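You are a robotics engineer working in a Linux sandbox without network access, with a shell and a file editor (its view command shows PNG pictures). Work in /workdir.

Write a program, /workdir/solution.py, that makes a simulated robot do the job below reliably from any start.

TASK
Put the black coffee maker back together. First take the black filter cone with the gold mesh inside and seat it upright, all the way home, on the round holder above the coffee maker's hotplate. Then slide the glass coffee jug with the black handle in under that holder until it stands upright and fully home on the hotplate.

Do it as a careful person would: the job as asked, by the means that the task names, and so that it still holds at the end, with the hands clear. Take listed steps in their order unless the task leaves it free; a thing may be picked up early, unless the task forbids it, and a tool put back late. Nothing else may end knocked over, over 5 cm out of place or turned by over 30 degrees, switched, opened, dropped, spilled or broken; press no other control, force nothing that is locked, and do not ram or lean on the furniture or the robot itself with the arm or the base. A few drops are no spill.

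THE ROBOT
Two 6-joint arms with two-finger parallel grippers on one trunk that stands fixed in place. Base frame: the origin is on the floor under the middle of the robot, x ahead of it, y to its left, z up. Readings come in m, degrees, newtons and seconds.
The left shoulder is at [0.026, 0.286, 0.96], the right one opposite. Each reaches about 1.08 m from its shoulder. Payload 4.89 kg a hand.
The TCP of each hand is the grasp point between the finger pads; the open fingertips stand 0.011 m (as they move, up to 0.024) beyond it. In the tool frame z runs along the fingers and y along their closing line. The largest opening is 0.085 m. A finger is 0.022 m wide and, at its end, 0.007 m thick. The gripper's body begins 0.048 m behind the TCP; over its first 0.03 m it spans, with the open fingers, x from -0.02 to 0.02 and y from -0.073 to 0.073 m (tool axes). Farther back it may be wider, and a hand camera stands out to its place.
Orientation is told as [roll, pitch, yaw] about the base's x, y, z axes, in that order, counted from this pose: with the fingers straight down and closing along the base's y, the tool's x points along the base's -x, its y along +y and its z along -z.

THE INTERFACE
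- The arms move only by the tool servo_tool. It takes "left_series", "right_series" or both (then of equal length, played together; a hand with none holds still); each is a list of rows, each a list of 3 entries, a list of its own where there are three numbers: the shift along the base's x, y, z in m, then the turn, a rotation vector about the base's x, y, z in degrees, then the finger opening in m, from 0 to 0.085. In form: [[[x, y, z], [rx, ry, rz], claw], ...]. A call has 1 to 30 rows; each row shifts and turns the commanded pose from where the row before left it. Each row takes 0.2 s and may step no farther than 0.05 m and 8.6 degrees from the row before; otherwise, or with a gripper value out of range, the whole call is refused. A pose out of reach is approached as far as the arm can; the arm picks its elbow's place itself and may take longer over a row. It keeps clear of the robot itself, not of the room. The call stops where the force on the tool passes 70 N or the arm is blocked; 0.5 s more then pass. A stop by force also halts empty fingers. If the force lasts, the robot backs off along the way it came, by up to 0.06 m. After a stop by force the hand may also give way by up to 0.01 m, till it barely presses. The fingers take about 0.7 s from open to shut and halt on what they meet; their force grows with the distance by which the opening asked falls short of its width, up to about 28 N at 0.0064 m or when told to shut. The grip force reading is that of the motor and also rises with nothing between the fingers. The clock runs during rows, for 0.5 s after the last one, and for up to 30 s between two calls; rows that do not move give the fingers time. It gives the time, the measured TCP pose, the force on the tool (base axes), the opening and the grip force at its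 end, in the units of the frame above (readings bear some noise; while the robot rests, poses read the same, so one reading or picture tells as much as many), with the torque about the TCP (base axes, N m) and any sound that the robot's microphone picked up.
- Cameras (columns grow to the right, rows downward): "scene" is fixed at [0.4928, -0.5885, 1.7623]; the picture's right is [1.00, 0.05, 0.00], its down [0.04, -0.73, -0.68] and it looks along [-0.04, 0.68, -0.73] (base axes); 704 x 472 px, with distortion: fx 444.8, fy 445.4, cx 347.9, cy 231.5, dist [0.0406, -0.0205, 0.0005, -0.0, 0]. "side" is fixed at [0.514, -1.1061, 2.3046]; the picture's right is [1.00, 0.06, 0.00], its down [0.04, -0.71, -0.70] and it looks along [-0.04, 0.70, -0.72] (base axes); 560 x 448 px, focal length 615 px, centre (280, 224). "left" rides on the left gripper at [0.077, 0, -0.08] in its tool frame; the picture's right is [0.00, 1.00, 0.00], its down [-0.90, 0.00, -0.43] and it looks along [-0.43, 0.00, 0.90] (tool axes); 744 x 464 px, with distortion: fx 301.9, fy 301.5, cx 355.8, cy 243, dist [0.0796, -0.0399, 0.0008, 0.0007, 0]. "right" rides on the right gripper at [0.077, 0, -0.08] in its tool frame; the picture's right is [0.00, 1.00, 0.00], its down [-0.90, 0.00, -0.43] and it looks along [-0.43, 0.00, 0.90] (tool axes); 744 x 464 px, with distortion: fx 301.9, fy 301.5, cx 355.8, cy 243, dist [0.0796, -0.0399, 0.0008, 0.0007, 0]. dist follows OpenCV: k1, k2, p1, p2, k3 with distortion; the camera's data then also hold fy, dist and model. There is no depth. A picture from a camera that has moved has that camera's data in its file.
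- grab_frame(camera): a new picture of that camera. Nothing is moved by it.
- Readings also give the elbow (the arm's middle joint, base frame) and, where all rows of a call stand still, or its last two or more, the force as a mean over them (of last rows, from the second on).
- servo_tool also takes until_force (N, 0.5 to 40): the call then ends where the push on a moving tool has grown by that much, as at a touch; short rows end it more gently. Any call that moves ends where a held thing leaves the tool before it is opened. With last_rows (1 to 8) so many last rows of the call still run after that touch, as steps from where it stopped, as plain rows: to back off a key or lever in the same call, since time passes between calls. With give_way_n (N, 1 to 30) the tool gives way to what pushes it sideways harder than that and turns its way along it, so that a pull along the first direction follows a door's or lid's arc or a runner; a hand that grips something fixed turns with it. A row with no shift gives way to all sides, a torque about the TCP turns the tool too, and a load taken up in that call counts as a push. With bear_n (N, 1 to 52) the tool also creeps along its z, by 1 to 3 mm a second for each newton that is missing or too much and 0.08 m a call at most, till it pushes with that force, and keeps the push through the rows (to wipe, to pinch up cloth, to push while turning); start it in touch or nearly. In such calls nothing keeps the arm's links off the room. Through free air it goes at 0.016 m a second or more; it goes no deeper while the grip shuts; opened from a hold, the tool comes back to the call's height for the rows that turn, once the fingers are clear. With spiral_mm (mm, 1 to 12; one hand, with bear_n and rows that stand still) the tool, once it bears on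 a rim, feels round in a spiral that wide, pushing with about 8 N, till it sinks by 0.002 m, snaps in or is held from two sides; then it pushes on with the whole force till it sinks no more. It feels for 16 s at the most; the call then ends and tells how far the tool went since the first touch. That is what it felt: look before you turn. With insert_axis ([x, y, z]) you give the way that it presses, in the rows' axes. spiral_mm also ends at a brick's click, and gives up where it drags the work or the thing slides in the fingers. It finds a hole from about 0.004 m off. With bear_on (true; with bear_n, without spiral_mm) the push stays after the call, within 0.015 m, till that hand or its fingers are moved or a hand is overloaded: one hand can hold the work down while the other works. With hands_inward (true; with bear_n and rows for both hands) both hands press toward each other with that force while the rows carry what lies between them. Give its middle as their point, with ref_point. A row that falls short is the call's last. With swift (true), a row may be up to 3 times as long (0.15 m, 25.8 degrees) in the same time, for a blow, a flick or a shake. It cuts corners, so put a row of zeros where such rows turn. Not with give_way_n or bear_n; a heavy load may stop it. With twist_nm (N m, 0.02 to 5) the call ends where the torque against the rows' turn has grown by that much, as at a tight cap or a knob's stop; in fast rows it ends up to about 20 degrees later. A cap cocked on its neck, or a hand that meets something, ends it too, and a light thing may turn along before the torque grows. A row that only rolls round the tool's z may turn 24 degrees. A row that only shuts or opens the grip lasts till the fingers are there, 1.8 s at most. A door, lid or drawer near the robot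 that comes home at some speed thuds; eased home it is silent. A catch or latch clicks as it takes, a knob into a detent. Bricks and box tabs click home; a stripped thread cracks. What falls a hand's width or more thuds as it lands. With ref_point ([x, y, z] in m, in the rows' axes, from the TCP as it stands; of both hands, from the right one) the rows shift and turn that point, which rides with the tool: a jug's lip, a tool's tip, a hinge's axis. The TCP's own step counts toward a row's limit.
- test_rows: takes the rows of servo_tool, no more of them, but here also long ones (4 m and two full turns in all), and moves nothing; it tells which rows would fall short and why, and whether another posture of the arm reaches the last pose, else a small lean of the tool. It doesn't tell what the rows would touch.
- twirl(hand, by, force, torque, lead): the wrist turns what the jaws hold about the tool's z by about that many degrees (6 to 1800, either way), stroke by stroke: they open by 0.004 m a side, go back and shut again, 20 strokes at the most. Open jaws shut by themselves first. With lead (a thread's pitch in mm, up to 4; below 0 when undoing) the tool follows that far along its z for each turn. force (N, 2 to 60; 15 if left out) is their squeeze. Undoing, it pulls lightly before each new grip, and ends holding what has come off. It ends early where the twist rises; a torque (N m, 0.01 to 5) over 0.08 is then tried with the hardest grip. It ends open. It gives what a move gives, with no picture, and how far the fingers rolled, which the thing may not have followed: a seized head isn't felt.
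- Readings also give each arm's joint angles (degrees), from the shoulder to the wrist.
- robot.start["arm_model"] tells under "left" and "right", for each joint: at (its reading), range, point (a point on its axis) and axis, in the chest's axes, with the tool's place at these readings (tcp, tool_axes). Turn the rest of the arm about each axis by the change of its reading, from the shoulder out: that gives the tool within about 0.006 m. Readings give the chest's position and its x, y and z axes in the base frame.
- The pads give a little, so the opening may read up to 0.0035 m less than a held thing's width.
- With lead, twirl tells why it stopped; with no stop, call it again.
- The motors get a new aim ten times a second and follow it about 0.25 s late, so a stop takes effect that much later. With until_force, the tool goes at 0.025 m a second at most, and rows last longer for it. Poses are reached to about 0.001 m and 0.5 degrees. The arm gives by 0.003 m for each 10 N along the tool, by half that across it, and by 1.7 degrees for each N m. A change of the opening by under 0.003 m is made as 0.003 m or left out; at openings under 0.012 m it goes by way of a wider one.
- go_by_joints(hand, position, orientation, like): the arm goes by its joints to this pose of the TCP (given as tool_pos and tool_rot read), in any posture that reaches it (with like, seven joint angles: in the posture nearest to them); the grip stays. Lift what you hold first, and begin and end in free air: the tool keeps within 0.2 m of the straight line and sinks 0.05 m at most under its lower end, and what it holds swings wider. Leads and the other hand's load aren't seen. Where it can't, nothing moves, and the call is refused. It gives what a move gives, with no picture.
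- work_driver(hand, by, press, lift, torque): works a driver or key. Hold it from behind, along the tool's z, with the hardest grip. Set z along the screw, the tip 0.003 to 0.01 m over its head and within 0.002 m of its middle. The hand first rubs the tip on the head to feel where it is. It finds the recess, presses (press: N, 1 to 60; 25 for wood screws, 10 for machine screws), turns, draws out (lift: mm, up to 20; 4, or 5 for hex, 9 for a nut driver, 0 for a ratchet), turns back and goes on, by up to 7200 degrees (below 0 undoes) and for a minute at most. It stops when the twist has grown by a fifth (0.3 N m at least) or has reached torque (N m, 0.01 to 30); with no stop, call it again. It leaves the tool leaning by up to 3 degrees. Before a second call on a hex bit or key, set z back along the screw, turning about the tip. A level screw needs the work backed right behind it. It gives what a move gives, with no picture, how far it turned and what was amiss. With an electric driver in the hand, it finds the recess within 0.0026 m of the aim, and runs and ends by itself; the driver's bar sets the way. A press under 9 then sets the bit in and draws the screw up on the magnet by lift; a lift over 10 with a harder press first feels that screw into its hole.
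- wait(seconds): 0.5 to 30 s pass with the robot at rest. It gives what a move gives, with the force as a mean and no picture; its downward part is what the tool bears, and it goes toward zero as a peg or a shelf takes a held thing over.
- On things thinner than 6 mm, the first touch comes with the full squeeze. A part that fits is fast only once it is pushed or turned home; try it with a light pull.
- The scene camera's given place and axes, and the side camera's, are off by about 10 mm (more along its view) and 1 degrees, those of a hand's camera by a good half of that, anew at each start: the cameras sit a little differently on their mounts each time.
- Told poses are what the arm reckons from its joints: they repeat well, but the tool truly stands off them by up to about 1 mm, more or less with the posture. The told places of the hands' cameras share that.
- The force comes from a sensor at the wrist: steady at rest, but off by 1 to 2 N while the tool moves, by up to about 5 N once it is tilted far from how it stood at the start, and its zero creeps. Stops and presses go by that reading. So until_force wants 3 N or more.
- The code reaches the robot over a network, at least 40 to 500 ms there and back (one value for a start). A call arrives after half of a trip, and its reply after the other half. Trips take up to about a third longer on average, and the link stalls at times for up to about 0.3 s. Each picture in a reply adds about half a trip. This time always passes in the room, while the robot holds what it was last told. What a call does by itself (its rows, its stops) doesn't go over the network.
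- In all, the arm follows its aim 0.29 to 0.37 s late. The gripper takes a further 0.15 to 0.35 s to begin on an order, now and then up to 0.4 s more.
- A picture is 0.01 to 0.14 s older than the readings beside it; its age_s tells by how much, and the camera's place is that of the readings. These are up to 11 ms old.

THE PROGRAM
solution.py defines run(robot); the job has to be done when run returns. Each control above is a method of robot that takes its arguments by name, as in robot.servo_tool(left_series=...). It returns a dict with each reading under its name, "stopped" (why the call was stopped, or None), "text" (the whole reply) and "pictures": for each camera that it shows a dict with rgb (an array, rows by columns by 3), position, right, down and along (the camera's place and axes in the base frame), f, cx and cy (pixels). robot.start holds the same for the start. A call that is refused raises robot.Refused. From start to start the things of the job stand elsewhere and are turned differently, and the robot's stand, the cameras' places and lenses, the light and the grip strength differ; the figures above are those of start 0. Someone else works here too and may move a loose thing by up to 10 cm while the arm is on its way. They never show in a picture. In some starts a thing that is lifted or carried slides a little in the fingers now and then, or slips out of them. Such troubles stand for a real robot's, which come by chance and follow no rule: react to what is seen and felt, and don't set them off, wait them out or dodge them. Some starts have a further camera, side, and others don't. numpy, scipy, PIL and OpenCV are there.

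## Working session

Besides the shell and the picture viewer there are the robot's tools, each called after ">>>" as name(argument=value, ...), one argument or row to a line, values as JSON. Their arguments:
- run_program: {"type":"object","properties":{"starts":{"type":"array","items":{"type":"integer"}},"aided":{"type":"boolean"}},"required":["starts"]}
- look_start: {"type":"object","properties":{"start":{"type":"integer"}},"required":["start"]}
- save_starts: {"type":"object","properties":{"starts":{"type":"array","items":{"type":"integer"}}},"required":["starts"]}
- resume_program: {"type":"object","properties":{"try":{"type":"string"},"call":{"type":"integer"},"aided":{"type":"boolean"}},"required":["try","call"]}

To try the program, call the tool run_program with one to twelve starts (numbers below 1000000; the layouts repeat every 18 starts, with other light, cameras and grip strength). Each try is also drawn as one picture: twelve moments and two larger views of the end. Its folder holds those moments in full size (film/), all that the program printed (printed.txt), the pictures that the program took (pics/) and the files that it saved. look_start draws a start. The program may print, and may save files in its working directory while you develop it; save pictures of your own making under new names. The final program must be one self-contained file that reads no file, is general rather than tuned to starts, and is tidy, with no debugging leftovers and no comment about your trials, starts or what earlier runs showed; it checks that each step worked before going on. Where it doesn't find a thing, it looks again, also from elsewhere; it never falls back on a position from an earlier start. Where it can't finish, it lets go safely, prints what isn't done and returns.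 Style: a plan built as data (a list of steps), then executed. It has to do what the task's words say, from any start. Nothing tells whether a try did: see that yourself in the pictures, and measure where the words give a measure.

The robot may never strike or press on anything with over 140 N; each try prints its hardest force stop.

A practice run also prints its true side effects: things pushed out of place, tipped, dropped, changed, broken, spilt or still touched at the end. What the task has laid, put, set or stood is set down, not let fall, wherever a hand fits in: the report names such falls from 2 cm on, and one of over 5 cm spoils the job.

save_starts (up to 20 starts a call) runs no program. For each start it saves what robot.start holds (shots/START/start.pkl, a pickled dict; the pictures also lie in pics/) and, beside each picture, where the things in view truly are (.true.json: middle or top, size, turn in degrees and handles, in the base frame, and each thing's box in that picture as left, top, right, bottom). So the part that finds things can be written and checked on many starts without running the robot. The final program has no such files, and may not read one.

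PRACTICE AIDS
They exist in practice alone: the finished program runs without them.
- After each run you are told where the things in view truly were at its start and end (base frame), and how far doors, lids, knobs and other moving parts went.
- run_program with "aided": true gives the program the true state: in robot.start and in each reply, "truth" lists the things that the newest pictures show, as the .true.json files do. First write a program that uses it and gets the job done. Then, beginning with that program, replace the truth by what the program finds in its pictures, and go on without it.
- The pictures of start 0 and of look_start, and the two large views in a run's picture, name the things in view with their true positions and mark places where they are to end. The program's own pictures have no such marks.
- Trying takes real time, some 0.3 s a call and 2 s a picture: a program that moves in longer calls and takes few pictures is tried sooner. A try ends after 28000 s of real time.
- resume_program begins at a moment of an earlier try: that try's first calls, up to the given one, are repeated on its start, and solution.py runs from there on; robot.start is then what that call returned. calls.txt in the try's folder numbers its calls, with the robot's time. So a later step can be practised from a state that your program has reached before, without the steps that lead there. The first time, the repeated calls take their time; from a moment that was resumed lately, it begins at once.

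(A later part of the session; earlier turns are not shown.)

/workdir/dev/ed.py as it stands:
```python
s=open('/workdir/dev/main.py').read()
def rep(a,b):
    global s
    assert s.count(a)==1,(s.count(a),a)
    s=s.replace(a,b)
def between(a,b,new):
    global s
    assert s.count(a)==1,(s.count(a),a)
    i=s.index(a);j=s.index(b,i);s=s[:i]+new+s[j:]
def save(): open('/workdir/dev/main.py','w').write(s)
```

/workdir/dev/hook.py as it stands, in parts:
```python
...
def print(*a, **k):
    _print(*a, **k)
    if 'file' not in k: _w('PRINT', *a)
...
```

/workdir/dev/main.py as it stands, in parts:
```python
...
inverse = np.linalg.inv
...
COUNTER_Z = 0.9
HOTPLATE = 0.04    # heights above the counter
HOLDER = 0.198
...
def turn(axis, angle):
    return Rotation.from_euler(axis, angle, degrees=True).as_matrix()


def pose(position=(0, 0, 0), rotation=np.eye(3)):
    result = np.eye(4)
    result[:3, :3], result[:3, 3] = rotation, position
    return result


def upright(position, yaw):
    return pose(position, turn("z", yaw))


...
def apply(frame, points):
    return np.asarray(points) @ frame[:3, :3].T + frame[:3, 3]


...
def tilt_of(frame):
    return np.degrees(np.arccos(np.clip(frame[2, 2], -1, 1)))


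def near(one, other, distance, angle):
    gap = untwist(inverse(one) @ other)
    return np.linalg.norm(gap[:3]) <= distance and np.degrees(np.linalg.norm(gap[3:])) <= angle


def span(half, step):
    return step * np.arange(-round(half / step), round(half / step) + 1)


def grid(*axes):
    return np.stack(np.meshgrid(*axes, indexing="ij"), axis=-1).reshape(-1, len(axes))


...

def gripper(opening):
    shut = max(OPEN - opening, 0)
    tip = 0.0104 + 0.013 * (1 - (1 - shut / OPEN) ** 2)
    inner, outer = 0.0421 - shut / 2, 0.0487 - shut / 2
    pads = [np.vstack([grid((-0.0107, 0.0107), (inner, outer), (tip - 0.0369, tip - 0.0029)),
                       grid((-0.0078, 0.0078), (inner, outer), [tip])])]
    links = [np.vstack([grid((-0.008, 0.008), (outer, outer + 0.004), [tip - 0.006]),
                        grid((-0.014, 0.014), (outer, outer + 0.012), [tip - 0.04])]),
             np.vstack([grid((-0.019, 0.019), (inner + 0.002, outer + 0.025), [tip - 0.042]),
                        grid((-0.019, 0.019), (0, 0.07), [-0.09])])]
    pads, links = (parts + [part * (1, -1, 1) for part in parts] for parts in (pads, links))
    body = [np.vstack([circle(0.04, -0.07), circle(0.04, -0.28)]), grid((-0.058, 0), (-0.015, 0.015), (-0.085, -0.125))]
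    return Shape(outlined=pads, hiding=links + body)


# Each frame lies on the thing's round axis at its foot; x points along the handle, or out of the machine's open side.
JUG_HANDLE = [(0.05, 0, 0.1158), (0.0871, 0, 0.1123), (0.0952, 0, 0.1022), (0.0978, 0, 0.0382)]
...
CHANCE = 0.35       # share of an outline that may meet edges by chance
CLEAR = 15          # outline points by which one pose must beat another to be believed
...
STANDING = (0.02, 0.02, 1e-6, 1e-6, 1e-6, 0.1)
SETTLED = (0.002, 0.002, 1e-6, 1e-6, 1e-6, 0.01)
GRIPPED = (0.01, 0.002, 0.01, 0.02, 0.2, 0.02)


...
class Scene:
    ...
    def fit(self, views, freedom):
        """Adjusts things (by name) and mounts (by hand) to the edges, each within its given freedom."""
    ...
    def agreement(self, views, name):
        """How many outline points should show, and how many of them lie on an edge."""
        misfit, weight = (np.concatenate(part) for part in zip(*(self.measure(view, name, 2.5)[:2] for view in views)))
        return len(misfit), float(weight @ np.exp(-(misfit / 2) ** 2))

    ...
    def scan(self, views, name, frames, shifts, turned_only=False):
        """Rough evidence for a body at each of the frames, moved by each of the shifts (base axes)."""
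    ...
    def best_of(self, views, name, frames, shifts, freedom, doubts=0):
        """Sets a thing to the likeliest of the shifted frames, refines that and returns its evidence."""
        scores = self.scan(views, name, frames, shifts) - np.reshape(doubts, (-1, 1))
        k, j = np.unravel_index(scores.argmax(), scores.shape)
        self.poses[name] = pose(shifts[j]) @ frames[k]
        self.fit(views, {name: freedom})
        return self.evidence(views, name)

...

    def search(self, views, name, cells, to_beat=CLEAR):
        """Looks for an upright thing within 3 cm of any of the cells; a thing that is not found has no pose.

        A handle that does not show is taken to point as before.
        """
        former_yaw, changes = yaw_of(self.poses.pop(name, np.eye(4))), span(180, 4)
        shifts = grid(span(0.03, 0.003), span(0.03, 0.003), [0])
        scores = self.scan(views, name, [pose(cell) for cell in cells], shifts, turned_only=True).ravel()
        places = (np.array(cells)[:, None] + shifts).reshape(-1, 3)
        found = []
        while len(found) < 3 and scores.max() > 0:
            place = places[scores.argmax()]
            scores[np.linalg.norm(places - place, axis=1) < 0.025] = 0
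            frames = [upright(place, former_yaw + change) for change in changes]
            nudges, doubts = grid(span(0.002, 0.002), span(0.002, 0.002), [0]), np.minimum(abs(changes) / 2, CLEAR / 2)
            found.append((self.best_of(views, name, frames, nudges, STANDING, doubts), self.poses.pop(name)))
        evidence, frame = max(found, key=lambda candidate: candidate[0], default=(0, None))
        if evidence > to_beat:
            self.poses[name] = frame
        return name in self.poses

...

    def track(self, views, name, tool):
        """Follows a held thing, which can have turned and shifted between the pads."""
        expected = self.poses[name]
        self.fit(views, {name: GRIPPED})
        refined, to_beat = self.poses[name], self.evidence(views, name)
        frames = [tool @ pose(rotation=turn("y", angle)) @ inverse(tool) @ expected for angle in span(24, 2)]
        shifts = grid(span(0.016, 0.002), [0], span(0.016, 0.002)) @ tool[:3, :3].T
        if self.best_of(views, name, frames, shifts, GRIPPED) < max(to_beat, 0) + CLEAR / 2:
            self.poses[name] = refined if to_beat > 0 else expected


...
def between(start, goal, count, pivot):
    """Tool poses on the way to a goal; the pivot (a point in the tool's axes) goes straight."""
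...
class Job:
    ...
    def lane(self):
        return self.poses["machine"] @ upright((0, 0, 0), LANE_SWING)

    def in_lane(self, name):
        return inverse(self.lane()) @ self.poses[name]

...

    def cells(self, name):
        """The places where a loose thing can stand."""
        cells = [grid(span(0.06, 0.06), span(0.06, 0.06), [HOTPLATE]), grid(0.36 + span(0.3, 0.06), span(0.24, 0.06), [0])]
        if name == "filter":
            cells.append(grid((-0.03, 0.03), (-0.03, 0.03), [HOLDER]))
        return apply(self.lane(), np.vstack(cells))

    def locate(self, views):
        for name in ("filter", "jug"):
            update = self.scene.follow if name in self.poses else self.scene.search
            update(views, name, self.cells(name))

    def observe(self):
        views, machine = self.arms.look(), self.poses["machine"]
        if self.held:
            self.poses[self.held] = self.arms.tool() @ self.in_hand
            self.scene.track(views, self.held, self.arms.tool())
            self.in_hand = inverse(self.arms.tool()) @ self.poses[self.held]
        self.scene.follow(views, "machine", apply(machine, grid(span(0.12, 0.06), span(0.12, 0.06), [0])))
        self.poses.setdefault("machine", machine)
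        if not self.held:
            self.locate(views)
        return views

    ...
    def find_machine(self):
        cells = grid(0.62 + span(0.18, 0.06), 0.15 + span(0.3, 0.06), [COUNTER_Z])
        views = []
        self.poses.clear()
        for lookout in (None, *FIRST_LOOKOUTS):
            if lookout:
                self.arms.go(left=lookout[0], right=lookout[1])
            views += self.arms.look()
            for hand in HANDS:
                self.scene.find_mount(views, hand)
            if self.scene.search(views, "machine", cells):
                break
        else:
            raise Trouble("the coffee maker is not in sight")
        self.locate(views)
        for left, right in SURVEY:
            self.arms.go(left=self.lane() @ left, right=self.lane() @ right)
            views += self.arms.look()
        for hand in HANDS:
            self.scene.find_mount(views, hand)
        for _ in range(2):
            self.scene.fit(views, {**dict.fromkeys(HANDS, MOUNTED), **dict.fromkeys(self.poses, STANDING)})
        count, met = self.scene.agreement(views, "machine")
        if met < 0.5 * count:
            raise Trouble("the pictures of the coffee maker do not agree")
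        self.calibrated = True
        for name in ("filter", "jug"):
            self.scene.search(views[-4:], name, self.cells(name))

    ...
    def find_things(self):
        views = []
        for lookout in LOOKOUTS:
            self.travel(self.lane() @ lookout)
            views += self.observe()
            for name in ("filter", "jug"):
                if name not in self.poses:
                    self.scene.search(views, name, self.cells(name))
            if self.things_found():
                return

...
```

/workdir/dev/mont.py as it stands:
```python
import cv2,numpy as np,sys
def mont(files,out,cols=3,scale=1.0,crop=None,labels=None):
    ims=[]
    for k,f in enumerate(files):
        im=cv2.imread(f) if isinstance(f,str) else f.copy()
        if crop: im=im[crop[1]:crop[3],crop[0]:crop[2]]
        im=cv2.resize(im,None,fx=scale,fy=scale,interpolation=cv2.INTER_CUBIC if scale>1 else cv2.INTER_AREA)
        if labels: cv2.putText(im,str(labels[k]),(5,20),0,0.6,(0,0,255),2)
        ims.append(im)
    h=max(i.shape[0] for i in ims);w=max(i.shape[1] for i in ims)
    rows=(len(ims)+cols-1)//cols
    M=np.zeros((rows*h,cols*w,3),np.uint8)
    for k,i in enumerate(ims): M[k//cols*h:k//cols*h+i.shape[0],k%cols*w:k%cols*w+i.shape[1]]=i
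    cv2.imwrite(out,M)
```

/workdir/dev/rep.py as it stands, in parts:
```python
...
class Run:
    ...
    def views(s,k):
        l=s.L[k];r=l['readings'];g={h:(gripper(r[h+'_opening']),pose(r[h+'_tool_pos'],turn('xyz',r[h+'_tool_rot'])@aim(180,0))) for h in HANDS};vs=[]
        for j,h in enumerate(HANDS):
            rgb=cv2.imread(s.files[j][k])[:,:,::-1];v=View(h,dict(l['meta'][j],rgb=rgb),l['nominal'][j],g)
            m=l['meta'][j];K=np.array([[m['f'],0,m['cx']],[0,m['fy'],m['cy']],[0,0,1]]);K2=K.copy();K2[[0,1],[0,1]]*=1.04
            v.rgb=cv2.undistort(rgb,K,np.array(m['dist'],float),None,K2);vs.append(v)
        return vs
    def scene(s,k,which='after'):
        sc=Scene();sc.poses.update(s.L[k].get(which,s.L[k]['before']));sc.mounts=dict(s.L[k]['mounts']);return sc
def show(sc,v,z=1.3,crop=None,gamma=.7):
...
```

```bash
cd /workdir/dev && cp main.py main_v2.py && python - <<'E'
from ed import *
rep('''SETTLED = (0.002, 0.002, 1e-6, 1e-6, 1e-6, 0.01)
''','''SETTLED = (0.002, 0.002, 1e-6, 1e-6, 1e-6, 0.01)
LYING = (0.005, 0.005, 0.005, 0.1, 0.1, 0.05)
''')
rep('''def near(one''','''def is_upright(frame):
    return tilt_of(frame) < 1


def near(one''')
between('    def search(','    def track(','''    def search(self, views, name, starts, to_beat=CLEAR):
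        """Looks for a thing within 3 cm of any of the starting poses; a thing that is not found has no pose.

        It may be spun any way about its axis, but a handle that does not show is taken to point as in the start.
        """
        self.poses.pop(name, None)
        shifts, nudges = (grid(span(half, 0.003), span(half, 0.003), [0]) for half in (0.03, 0.003))
        spins = span(180, 4)
        scores = self.scan(views, name, starts, shifts, turned_only=True)
        places = np.array(starts)[:, None, :3, 3] + shifts
        best = None
        for _ in range(3):
            k, j = np.unravel_index(scores.argmax(), scores.shape)
            if scores[k, j] <= 0:
                break
            scores[np.linalg.norm(places - places[k, j], axis=2) < 0.025] = 0
            frames = [pose(places[k, j], starts[k][:3, :3] @ turn("z", spin)) for spin in spins]
            freedom = STANDING if is_upright(starts[k]) else LYING
            evidence = self.best_of(views, name, frames, nudges, freedom, np.minimum(abs(spins), CLEAR) / 2)
            count, met = self.agreement(views, name)
            frame = self.poses.pop(name)
            if evidence > to_beat and met > 0.5 * count:
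                to_beat, best = evidence, frame
        if best is not None:
            self.poses[name] = best
        return best is not None

    def follow(self, views, name, elsewhere):
        """Updates a resting thing, seeking it elsewhere if it has gone; one that is not found has no pose.

        A glimpse of a thing tells whether it is still there, but is too little to refine its pose by.
        """
        kept = self.poses[name]
        if self.agreement(views, name)[0] < 60:
            return
        self.fit(views, {name: SETTLED if is_upright(kept) else LYING})
        count, met = self.agreement(views, name)
        if count > 130:
            kept = self.poses[name]
        starts = [kept, *(elsewhere if met < 0.6 * count else [])]
        if not self.search(views, name, starts, max(met - CHANCE * count, 0) + CLEAR) and met > 0.4 * count:
            self.poses[name] = kept

''')
rep('''def gripper(opening):''','''def gripper(opening):''')
rep('''# Each frame lies on''','''FLARE = 19.2          # between the filter's wall and its axis

# Each frame lies on''')
between('    def cells(','    def locate(','''    def standing_poses(self, name):
        """Poses, a search's reach apart, in which a loose thing can stand."""
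        cells = [grid(span(0.06, 0.06), span(0.06, 0.06), [HOTPLATE]), grid(0.36 + span(0.3, 0.06), span(0.24, 0.06), [0])]
        if name == "filter":
            cells.append(grid((-0.03, 0.03), (-0.03, 0.03), [HOLDER]))
        return [self.lane() @ pose(cell) for cell in np.vstack(cells)]

    def lying_poses(self):
        """The same for the filter fallen on its side."""
        cells = grid(0.27 + span(0.18, 0.06), 0.06 + span(0.18, 0.06), [0])
        on_its_side = pose((-0.05, 0, 0.029), turn("y", 90 - FLARE))
        return [self.lane() @ upright(cell, heading) @ on_its_side for cell in cells for heading in range(0, 360, 8)]

''')
s=__import__('ed').s
rep('''            update(views, name, self.cells(name))''','''            update(views, name, self.standing_poses(name))''')
rep('''        self.scene.follow(views, "machine", apply(machine, grid(span(0.12, 0.06), span(0.12, 0.06), [0])))
''','''        around = [machine @ pose(shift) for shift in grid(span(0.12, 0.06), span(0.12, 0.06), [0])]
        self.scene.follow(views, "machine", around)
''')
rep('''        cells = grid(0.62 + span(0.18, 0.06), 0.15 + span(0.3, 0.06), [COUNTER_Z])
''','''        starts = [pose(cell) for cell in grid(0.62 + span(0.18, 0.06), 0.15 + span(0.3, 0.06), [COUNTER_Z])]
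''')
rep('''self.scene.search(views, "machine", cells):''','''self.scene.search(views, "machine", starts):''')
rep('''self.scene.search(views[-4:], name, self.cells(name))''','''self.scene.search(views[-4:], name, self.standing_poses(name))''')
rep('''                    self.scene.search(views, name, self.cells(name))
''','''                    self.scene.search(views, name, self.standing_poses(name))
            if "filter" not in self.poses:
                self.scene.search(views[-2:], "filter", self.lying_poses())
''')
save()
E
cat > t6.py <<'E'
from rep import *
import time,sys
ims=[]
for r,ks in (('007_start20',(20,21,22)),('012_start22',(16,17,18))):
    R=Run(r)
    for k in ks:
        sc=R.scene(k);v=R.views(k);J=Job.__new__(Job);J.scene=sc;J.poses=sc.poses;t=time.time()
        up=sc.search(v,'filter',J.standing_poses('filter'))
        ok=sc.search(v,'filter',J.lying_poses());o=''
        if ok:
            f=J.in_lane('filter');z=f[:3,2];dn=inverse(f)[:3,:3]@[0,0,-1]
            o='foot %s head %.1f tilt %.1f roll %.0f'%(f[:3,3],np.degrees(np.arctan2(z[1],z[0])),tilt_of(f),np.degrees(np.arctan2(dn[1],dn[0])))+' %d %.0f'%sc.agreement(v,'filter')
        print(r,k,up,ok,'%.0fs'%(time.time()-t),o,flush=True)
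        if k==ks[1]: ims+=[show(sc,x,1.2) for x in v]
mont(ims,'/tmp/a.png',2)
E
python t6.py
```

```text
007_start20 20 False True 15s foot [0.2129 0.0206 0.0332] head 45.1 tilt 74.0 roll 60 241 188
007_start20 21 False True 17s foot [0.2144 0.0298 0.0288] head 41.3 tilt 71.2 roll 59 239 174
007_start20 22 False True 19s foot [0.2138 0.0214 0.0322] head 45.3 tilt 73.1 roll 60 339 274
012_start22 16 False True 17s foot [0.1929 0.0373 0.0318] head 38.4 tilt 73.2 roll 60 331 261
012_start22 17 False True 19s foot [0.1928 0.0396 0.0316] head 37.6 tilt 72.1 roll 58 234 192
012_start22 18 False True 19s foot [0.1929 0.0371 0.0318] head 38.5 tilt 73.2 roll 60 365 298
```

View /tmp/a.png

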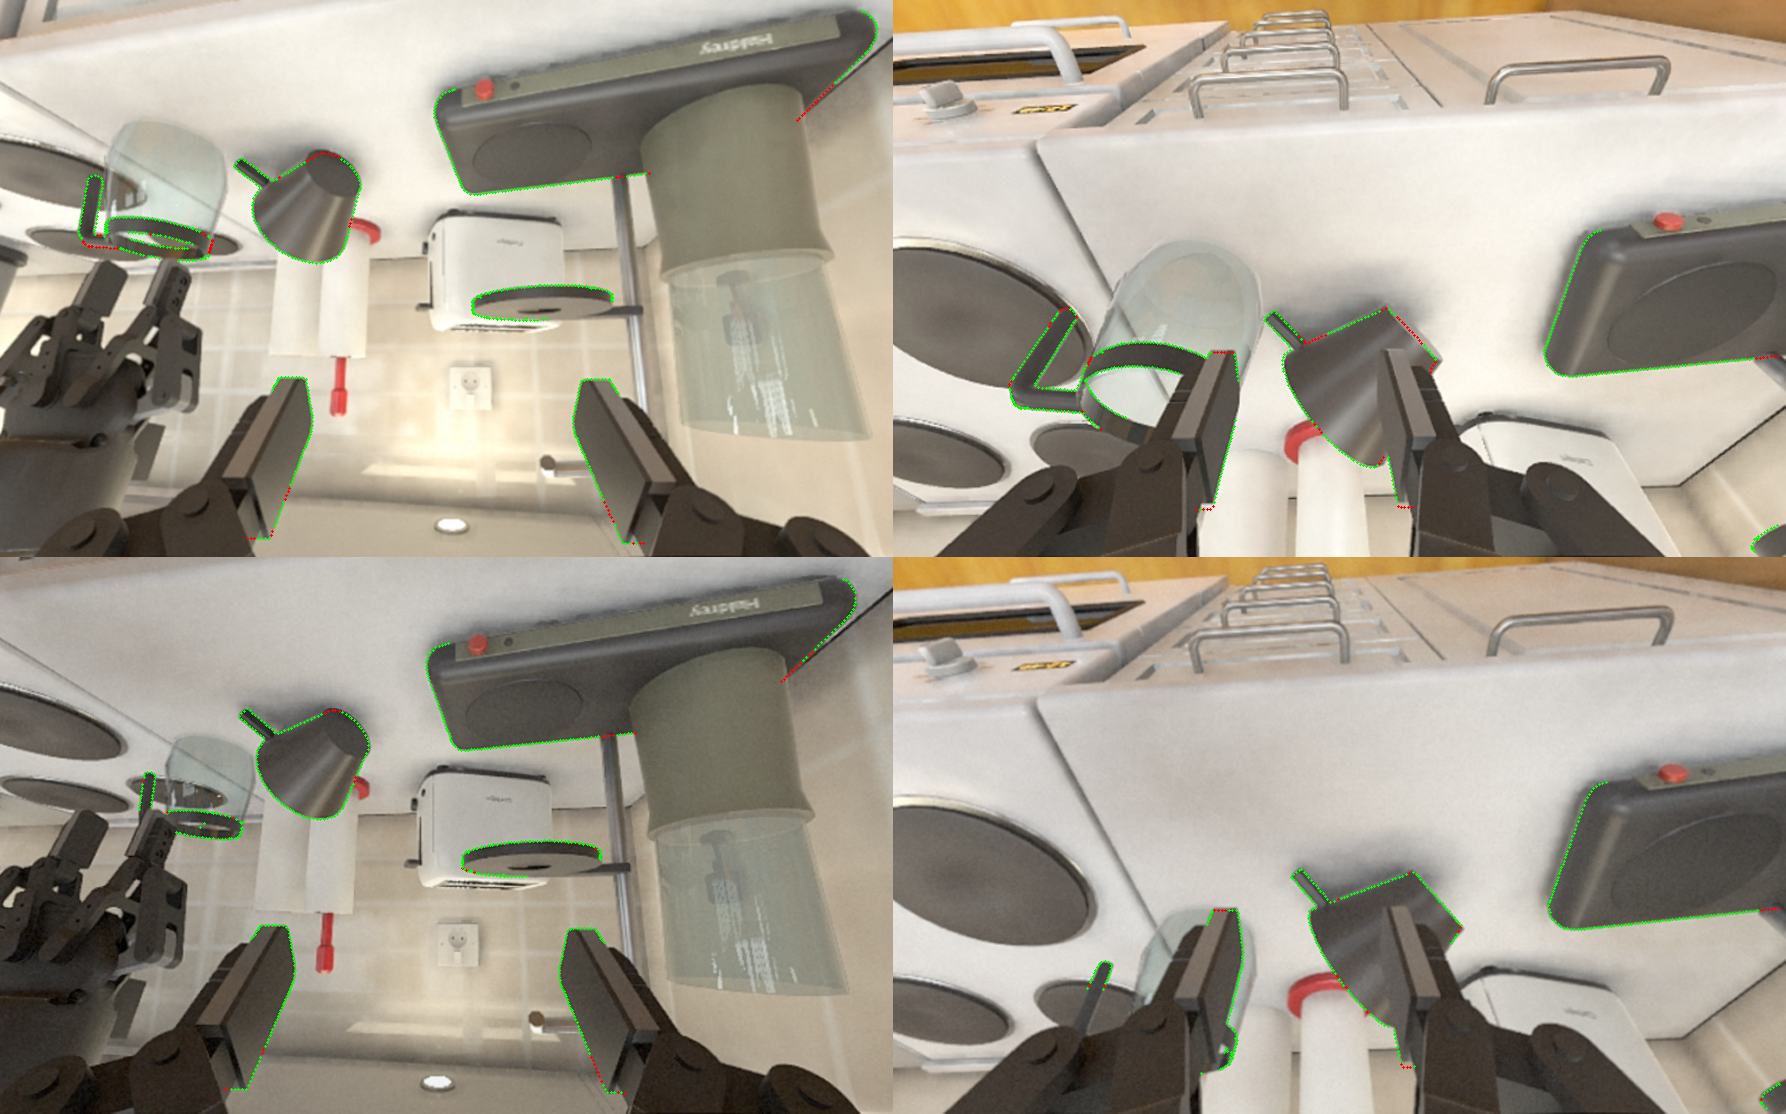

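```bash
cd /workdir && wc -l dev/main.py && sed -n 1,420p dev/main.py
```

```text
835 dev/main.py
"""Puts the coffee maker back together: the filter cone onto its holder, then the jug onto the hotplate.

The right hand does the work while the left one watches from the front. Things are found by fitting
their outlines to the pictures of both hand cameras, which are first calibrated on their own fingers
and on the coffee maker. Poses are 4 x 4 matrices in the base frame; lengths are in m, angles in degrees.
"""
from collections import Counter, namedtuple

import cv2
import numpy as np
from scipy.spatial.transform import Rotation

inverse = np.linalg.inv
HANDS = ("left", "right")
UP = np.array([0.0, 0.0, 1.0])
OPEN = 0.085

COUNTER_Z = 0.9
HOTPLATE = 0.04    # heights above the counter
HOLDER = 0.198


class Trouble(Exception):
    """A step went wrong in a way that another attempt may mend."""


# ---------------------------------------------------------------- geometry

def turn(axis, angle):
    return Rotation.from_euler(axis, angle, degrees=True).as_matrix()


def pose(position=(0, 0, 0), rotation=np.eye(3)):
    result = np.eye(4)
    result[:3, :3], result[:3, 3] = rotation, position
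    return result


def upright(position, yaw):
    return pose(position, turn("z", yaw))


def aim(azimuth, tilt):
    """Tool axes with the camera on the azimuth's side and the fingers leaning that way from straight down."""
    return turn("z", azimuth) @ turn("y", -tilt) @ np.diag([1.0, -1.0, -1.0])


def twist(six):
    return pose(six[:3], Rotation.from_rotvec(six[3:]).as_matrix())


def untwist(frame):
    return np.r_[frame[:3, 3], Rotation.from_matrix(frame[:3, :3]).as_rotvec()]


def apply(frame, points):
    return np.asarray(points) @ frame[:3, :3].T + frame[:3, 3]


def yaw_of(frame):
    return np.degrees(np.arctan2(frame[1, 0], frame[0, 0]))


def tilt_of(frame):
    return np.degrees(np.arccos(np.clip(frame[2, 2], -1, 1)))


def is_upright(frame):
    return tilt_of(frame) < 1


def near(one, other, distance, angle):
    gap = untwist(inverse(one) @ other)
    return np.linalg.norm(gap[:3]) <= distance and np.degrees(np.linalg.norm(gap[3:])) <= angle


def span(half, step):
    return step * np.arange(-round(half / step), round(half / step) + 1)


def grid(*axes):
    return np.stack(np.meshgrid(*axes, indexing="ij"), axis=-1).reshape(-1, len(axes))


# ---------------------------------------------------------------- shapes of the things

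class Shape:
    """A dark thing as convex parts: those round about its z axis, other outlined ones, and ones that only hide."""

    def __init__(self, turned=(), outlined=(), hiding=(), gold_rim=np.zeros((0, 3))):
        parts = [*turned, *outlined, *hiding]
        self.turned, self.outlined = len(turned), len(turned) + len(outlined)
        self.bounds = np.cumsum([0] + [len(part) for part in parts])
        self.points = np.vstack(parts + [gold_rim])
        self.rim = np.arange(self.bounds[-1], len(self.points))


def circle(radius, height, count=24, x=0.0):
    angle = np.linspace(0, 2 * np.pi, count, endpoint=False)
    return np.c_[x + radius * np.cos(angle), radius * np.sin(angle), np.full(count, height)]


def rounded(corners, radius):
    ball = np.vstack([circle(radius * np.cos(a), radius * np.sin(a), 12) for a in np.radians(span(90, 30))])
    return np.vstack([corner + ball for corner in np.array(corners)])


def hoop(*section):
    """The convex pieces of a ring whose section has these corners, each as (radius, height)."""
    rims = np.stack([circle(radius, height) for radius, height in section], axis=1)
    return [np.vstack([rims[k - 1], rims[k]]) for k in range(len(rims))]


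def gripper(opening):
    shut = max(OPEN - opening, 0)
    tip = 0.0104 + 0.013 * (1 - (1 - shut / OPEN) ** 2)
    inner, outer = 0.0421 - shut / 2, 0.0487 - shut / 2
    pads = [np.vstack([grid((-0.0107, 0.0107), (inner, outer), (tip - 0.0369, tip - 0.0029)),
                       grid((-0.0078, 0.0078), (inner, outer), [tip])])]
    links = [np.vstack([grid((-0.008, 0.008), (outer, outer + 0.004), [tip - 0.006]),
                        grid((-0.014, 0.014), (outer, outer + 0.012), [tip - 0.04])]),
             np.vstack([grid((-0.019, 0.019), (inner + 0.002, outer + 0.025), [tip - 0.042]),
                        grid((-0.019, 0.019), (0, 0.07), [-0.09])])]
    pads, links = (parts + [part * (1, -1, 1) for part in parts] for parts in (pads, links))
    body = [np.vstack([circle(0.04, -0.07), circle(0.04, -0.28)]), grid((-0.058, 0), (-0.015, 0.015), (-0.085, -0.125))]
    return Shape(outlined=pads, hiding=links + body)


FLARE = 19.2          # between the filter's wall and its axis

# Each frame lies on the thing's round axis at its foot; x points along the handle, or out of the machine's open side.
JUG_HANDLE = [(0.05, 0, 0.1158), (0.0871, 0, 0.1123), (0.0952, 0, 0.1022), (0.0978, 0, 0.0382)]
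SHAPES = {
    "machine": Shape(turned=hoop(*grid((0.0199, 0.0617), (HOLDER - 0.0097, HOLDER))),
                     outlined=[rounded(grid((-0.2162, 0.0665), (-0.0627, 0.0619), (0.0199, 0.0224)), 0.0175)],
                     hiding=[np.vstack([circle(0.052, height, x=-0.16) for height in (HOTPLATE, 0.17)]),
                             grid((-0.085, 0), (0.045, 0.075), (0.186, HOLDER)),
                             grid((-0.22, 0.06), (-0.078, -0.07), (-0.01, 0.01))]),
    "filter": Shape(turned=[np.vstack([circle(0.0306, 0), circle(0.0638, 0.0953)])],
                    outlined=[grid((0.05, 0.0988), (-0.0058, 0.0058), (0.0761, 0.0853))],
                    gold_rim=circle(0.0621, 0.0953)),
    "jug": Shape(turned=hoop((0.0475, 0.1083), (0.048, 0.1083), (0.0453, 0.1235), (0.0458, 0.1235)),
                 outlined=[rounded(ends, 0.0066) for ends in zip(JUG_HANDLE, JUG_HANDLE[1:])]),
}


# ---------------------------------------------------------------- seeing

NEAREST_DEPTH = 0.004
DIRECTIONS = 16
EDGE_SPREAD = 3.0   # px
CHANCE = 0.35       # share of an outline that may meet edges by chance
CLEAR = 15          # outline points by which one pose must beat another to be believed

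# How far a fit may shift along and turn about each of a body's own axes (m, radians).
MOUNTED = (0.006, 0.006, 0.006, 0.01, 0.01, 0.01)
STANDING = (0.02, 0.02, 1e-6, 1e-6, 1e-6, 0.1)
SETTLED = (0.002, 0.002, 1e-6, 1e-6, 1e-6, 0.01)
LYING = (0.005, 0.005, 0.005, 0.1, 0.1, 0.05)
GRIPPED = (0.01, 0.002, 0.01, 0.02, 0.2, 0.02)


def camera_pose(picture):
    u, _, vt = np.linalg.svd(np.c_[picture["right"], picture["down"], picture["along"]])
    return pose(picture["position"], u @ vt)


class View:
    """One picture of a hand camera, straightened, with the camera's nominal pose and both grippers as they stood."""

    def __init__(self, hand, picture, nominal, grippers):
        self.hand, self.nominal, self.grippers = hand, nominal, grippers
        focal = np.array([picture["f"], picture.get("fy", picture["f"])])
        self.focal, self.centre = 1.04 * focal, np.array([picture["cx"], picture["cy"]])
        lens, ideal = (np.vstack([np.c_[np.diag(f), self.centre], UP]) for f in (focal, self.focal))
        rgb = np.asarray(picture["rgb"], np.float32)
        self.size = np.array(rgb.shape[1::-1])
        distortion = np.array(picture.get("dist", np.zeros(5)), float)
        maps = cv2.initUndistortRectifyMap(lens, distortion, None, ideal, rgb.shape[1::-1], cv2.CV_32FC1)
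        rgb = cv2.remap(rgb, *maps, cv2.INTER_CUBIC, borderMode=cv2.BORDER_REPLICATE)
        rgb = cv2.GaussianBlur(np.maximum(rgb, 0), (0, 0), 0.7)
        self.grey = rgb.mean(axis=2)
        self.not_gold = rgb[..., 2] - rgb[..., :2].min(axis=2)
        self.maps = None

    def pixels(self, local):
        return local[..., :2] / np.maximum(local[..., 2:], NEAREST_DEPTH) * self.focal + self.centre

    def inside(self, at):
        return np.all((at >= 5) & (at < self.size - 5), axis=-1)

    def index(self, at):
        at = np.round(np.clip(at, 0, self.size - 1)).astype(int)
        return at[..., 1], at[..., 0]

    def edge_near(self, at, normals, gold):
        """How clear an edge (0..1) that faces along each normal lies within three pixels."""
        if self.maps is None:
            level = cv2.erode(self.grey, np.ones((3, 3), np.uint8)) + 15
            disc = cv2.getStructuringElement(cv2.MORPH_ELLIPSE, (7, 7))
            maps = []
            for image, scale in ((self.grey, 1.0), (self.not_gold, 0.6)):
                dx, dy = (cv2.Sobel(image, cv2.CV_32F, *order) / 4 for order in ((1, 0), (0, 1)))
                size = np.hypot(dx, dy)
                clear = (255 * np.clip((size / (scale * level) - 0.1) / 0.3, 0, 1)).astype(np.uint8)
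                for angle in np.linspace(0, 2 * np.pi, DIRECTIONS, endpoint=False):
                    facing = dx * float(np.cos(angle)) + dy * float(np.sin(angle)) > 0.93 * size
                    maps.append(cv2.dilate(clear * facing, disc))
            self.maps = np.array(maps)
        facing = np.round(np.arctan2(normals[:, 1], normals[:, 0]) * DIRECTIONS / (2 * np.pi)).astype(int)
        return self.maps[(facing % DIRECTIONS + DIRECTIONS * gold, *self.index(at))] / 255

    def match(self, at, normals, gold, reach):
        """For each outline point: how far along its normal the picture has its edge, and how clear that is."""
        steps = span(reach + 1.5, 0.5)
        x, y = (at[:, None] + steps[:, None] * normals[:, None]).transpose(2, 0, 1).astype(np.float32)
        grey, tint = (cv2.remap(image, x, y, cv2.INTER_LINEAR, borderMode=cv2.BORDER_REPLICATE)
                      for image in (self.grey, self.not_gold))
        profile = np.where(gold[:, None], tint, grey)
        rise = profile[:, 4:] - profile[:, :-4]
        clear = rise / (np.where(gold[:, None], 0.6, 1) * (grey[:, :-4] + 15))
        peak = (rise[:, 1:-1] >= rise[:, :-2]) & (rise[:, 1:-1] > rise[:, 2:])
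        offsets = steps[3:-3]
        merit = peak * np.clip(clear[:, 1:-1], 0, 0.5) * np.exp(-(offsets / reach) ** 2)
        rows, best = np.arange(len(at)), merit.argmax(axis=1)
        before, top, after = (rise[rows, best + k] for k in range(3))
        offset = offsets[best] + 0.25 * (before - after) / np.minimum(before - 2 * top + after, -1e-6)
        weight = np.clip((clear[rows, best + 1] - 0.1) / 0.25, 0, 1) * (merit[rows, best] > 0)
        return np.where(weight > 0, offset, 0), weight


def silhouettes(view, shape, frame, count=None):
    """(depth, corner numbers, corner pixels) of each part of a shape whose frame is given in the camera's axes."""
    local = apply(frame, shape.points)
    at = np.clip(view.pixels(local), -2e4, 2e4).astype(np.float32)
    hulls = [low + cv2.convexHull(at[low:high], returnPoints=False).ravel()
             for low, high in list(zip(shape.bounds, shape.bounds[1:]))[:count]]
    return [(float(local[hull, 2].mean()), hull, at[hull]) for hull in hulls]


def paint(depth, parts):
    for distance, _, corners in sorted(parts, key=lambda part: -part[0]):
        if distance > 0:
            cv2.fillConvexPoly(depth, np.round(corners * 16).astype(np.int32), distance, shift=4)
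    return depth


def outline(view, shape, frame, others, turned_only=False):
    """Points of a shape, three pixels apart, where the picture should show an edge, and their outward normals.

    Edges in front of or behind other dark parts are left out; the gold rim counts wherever nothing hides it.
    """
    parts = silhouettes(view, shape, frame, shape.turned if turned_only else None)
    dark = paint(others.copy(), parts)
    loops = [hull for _, hull, _ in parts[:shape.outlined]]
    if len(shape.rim) and inverse(frame)[2, 3] > shape.points[shape.rim[0], 2] + 0.015:
        loops.append(shape.rim[::-1])
    first, second = np.concatenate(loops), np.concatenate([np.roll(loop, -1) for loop in loops])
    local = apply(frame, shape.points)
    along = view.pixels(local[second]) - view.pixels(local[first])
    length = np.linalg.norm(along, axis=1) * (np.minimum(local[first, 2], local[second, 2]) > 0.03)
    ends = np.cumsum(length)
    marks = np.arange(1.5, ends[-1], 3.0)
    k = np.searchsorted(ends, marks)
    share = ((ends[k] - marks) / length[k])[:, None]
    points = shape.points[first[k]] * share + shape.points[second[k]] * (1 - share)
    normals, gold = np.c_[along[k, 1], -along[k, 0]] / length[k, None], first[k] >= shape.bounds[-1]
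    local = apply(frame, points)
    at = view.pixels(local)
    keep = view.inside(at)
    for outward, cover in ((1.8, dark), (3.5, dark), (-3.5, others)):
        beside = view.index(at + outward * normals)
        keep &= np.where(gold, others[beside] > local[:, 2], np.isinf(cover[beside]))
    return points[keep], normals[keep], gold[keep]


class Scene:
    """Where the things stand and how the hand cameras sit on their mounts, as found in the pictures."""

    def __init__(self):
        self.poses = {}
        self.mounts = {hand: np.eye(4) for hand in HANDS}

    def to_camera(self, view):
        return inverse(view.nominal @ self.mounts[view.hand])

    def bodies(self, view):
        """Shape and frame, in the camera's axes, of the grippers (by hand) and of the things found (by name)."""
        known = {**view.grippers, **{name: (SHAPES[name], frame) for name, frame in self.poses.items()}}
        return {name: (shape, self.to_camera(view) @ frame) for name, (shape, frame) in known.items()}

    def others(self, view, name):
        """Depth picture of all bodies but one."""
        parts = [part for other, body in self.bodies(view).items() if other != name for part in silhouettes(view, *body)]
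        return paint(np.full(view.grey.shape, np.inf, np.float32), parts)

    def measure(self, view, name, reach):
        """Edge misfits of one body in one view, their weights, and how they change with its pose and the mount."""
        shape, frame = self.bodies(view)[name]
        points, normals, gold = outline(view, shape, frame, self.others(view, name))
        if not len(points):
            return np.zeros(0), np.zeros(0), np.zeros((0, 6)), np.zeros((0, 6))
        local = apply(frame, points)
        misfit, weight = view.match(view.pixels(local), normals, gold, reach)
        across = normals * view.focal / local[:, 2:]
        slope = np.c_[across, -(across * local[:, :2]).sum(axis=1) / local[:, 2]]
        in_body = slope @ frame[:3, :3]
        return misfit, weight, np.c_[in_body, np.cross(points, in_body)], np.c_[-slope, np.cross(slope, local)]

    def fit(self, views, freedom):
        """Adjusts things (by name) and mounts (by hand) to the edges, each within its given freedom."""
        names = list(freedom)
        store = {name: self.mounts if name in HANDS else self.poses for name in names}
        before = {name: inverse(store[name][name]) for name in names}
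        stiffness = np.concatenate([freedom[name] for name in names]) ** -2.0
        for reach in (8, 6, 4, 3, 2.5, 2.5):
            matrix = np.diag(stiffness)
            pull = -stiffness * np.concatenate([untwist(before[name] @ store[name][name]) for name in names])
            for view, name in ((view, name) for view in views for name in names if name in (view.hand, *SHAPES)):
                misfit, weight, by_pose, by_mount = self.measure(view, name, reach)
                slopes = np.hstack([by_mount if other == view.hand else by_pose * (other == name) for other in names])
                weight = weight / (1 + (2.5 * misfit / reach) ** 2) / EDGE_SPREAD ** 2
                matrix += slopes.T @ (slopes * weight[:, None])
                pull += slopes.T @ (weight * misfit)
            for name, step in zip(names, np.linalg.solve(matrix, pull).reshape(-1, 6)):
                store[name][name] = store[name][name] @ twist(step)

    def agreement(self, views, name):
        """How many outline points should show, and how many of them lie on an edge."""
        misfit, weight = (np.concatenate(part) for part in zip(*(self.measure(view, name, 2.5)[:2] for view in views)))
        return len(misfit), float(weight @ np.exp(-(misfit / 2) ** 2))

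    def evidence(self, views, name):
        count, met = self.agreement(views, name)
        return met - CHANCE * count

    def scan(self, views, name, frames, shifts, turned_only=False):
        """Rough evidence for a body at each of the frames, moved by each of the shifts (base axes)."""
        scores = np.zeros((len(frames), len(shifts)))
        for view in views:
            shape = view.grippers[name][0] if name in HANDS else SHAPES[name]
            to_camera, others = self.to_camera(view), self.others(view, name)
            moves = (shifts @ to_camera[:3, :3].T)[:, None]
            for k, frame in enumerate(frames):
                points, normals, gold = outline(view, shape, to_camera @ frame, others, turned_only)
                at = view.pixels(apply(to_camera @ frame, points) + moves)
                scores[k] += ((view.edge_near(at, normals, gold) - CHANCE) * view.inside(at)).sum(axis=1)
        return scores

    def best_of(self, views, name, frames, shifts, freedom, doubts=0):
        """Sets a thing to the likeliest of the shifted frames, refines that and returns its evidence."""
        scores = self.scan(views, name, frames, shifts) - np.reshape(doubts, (-1, 1))
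        k, j = np.unravel_index(scores.argmax(), scores.shape)
        self.poses[name] = pose(shifts[j]) @ frames[k]
        self.fit(views, {name: freedom})
        return self.evidence(views, name)

    def find_mount(self, views, hand):
        """Calibrates a camera on the open fingers that it sees."""
        views = [view for view in views if view.hand == hand]
        shifts = grid(span(0.0195, 0.0015), span(0.0195, 0.0015), span(0.018, 0.003))
        self.mounts[hand] = np.eye(4)
        scores = sum(self.scan([view], hand, [view.grippers[hand][1]], shifts @ view.nominal[:3, :3].T) for view in views)
        self.mounts[hand] = pose(-shifts[scores.argmax()])
        self.fit(views, {hand: MOUNTED})

    def search(self, views, name, starts, to_beat=CLEAR):
        """Looks for a thing within 3 cm of any of the starting poses; a thing that is not found has no pose.

        It may be spun any way about its axis, but a handle that does not show is taken to point as in the start.
        """
        self.poses.pop(name, None)
        shifts, nudges = (grid(span(half, 0.003), span(half, 0.003), [0]) for half in (0.03, 0.003))
        spins = span(180, 4)
        scores = self.scan(views, name, starts, shifts, turned_only=True)
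        places = np.array(starts)[:, None, :3, 3] + shifts
        best = None
        for _ in range(3):
            k, j = np.unravel_index(scores.argmax(), scores.shape)
            if scores[k, j] <= 0:
                break
            scores[np.linalg.norm(places - places[k, j], axis=2) < 0.025] = 0
            frames = [pose(places[k, j], starts[k][:3, :3] @ turn("z", spin)) for spin in spins]
            freedom = STANDING if is_upright(starts[k]) else LYING
            evidence = self.best_of(views, name, frames, nudges, freedom, np.minimum(abs(spins), CLEAR) / 2)
            count, met = self.agreement(views, name)
            frame = self.poses.pop(name)
            if evidence > to_beat and met > 0.5 * count:
                to_beat, best = evidence, frame
        if best is not None:
            self.poses[name] = best
        return best is not None

    def follow(self, views, name, elsewhere):
        """Updates a resting thing, seeking it elsewhere if it has gone; one that is not found has no pose.

        A glimpse of a thing tells whether it is still there, but is too little to refine its pose by.
        """
        kept = self.poses[name]
        if self.agreement(views, name)[0] < 60:
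            return
        self.fit(views, {name: SETTLED if is_upright(kept) else LYING})
        count, met = self.agreement(views, name)
        if count > 130:
            kept = self.poses[name]
        starts = [kept, *(elsewhere if met < 0.6 * count else [])]
        if not self.search(views, name, starts, max(met - CHANCE * count, 0) + CLEAR) and met > 0.4 * count:
            self.poses[name] = kept

    def track(self, views, name, tool):
        """Follows a held thing, which can have turned and shifted between the pads."""
        expected = self.poses[name]
        self.fit(views, {name: GRIPPED})
        refined, to_beat = self.poses[name], self.evidence(views, name)
        frames = [tool @ pose(rotation=turn("y", angle)) @ inverse(tool) @ expected for angle in span(24, 2)]
        shifts = grid(span(0.016, 0.002), [0], span(0.016, 0.002)) @ tool[:3, :3].T
        if self.best_of(views, name, frames, shifts, GRIPPED) < max(to_beat, 0) + CLEAR / 2:
            self.poses[name] = refined if to_beat > 0 else expected
```

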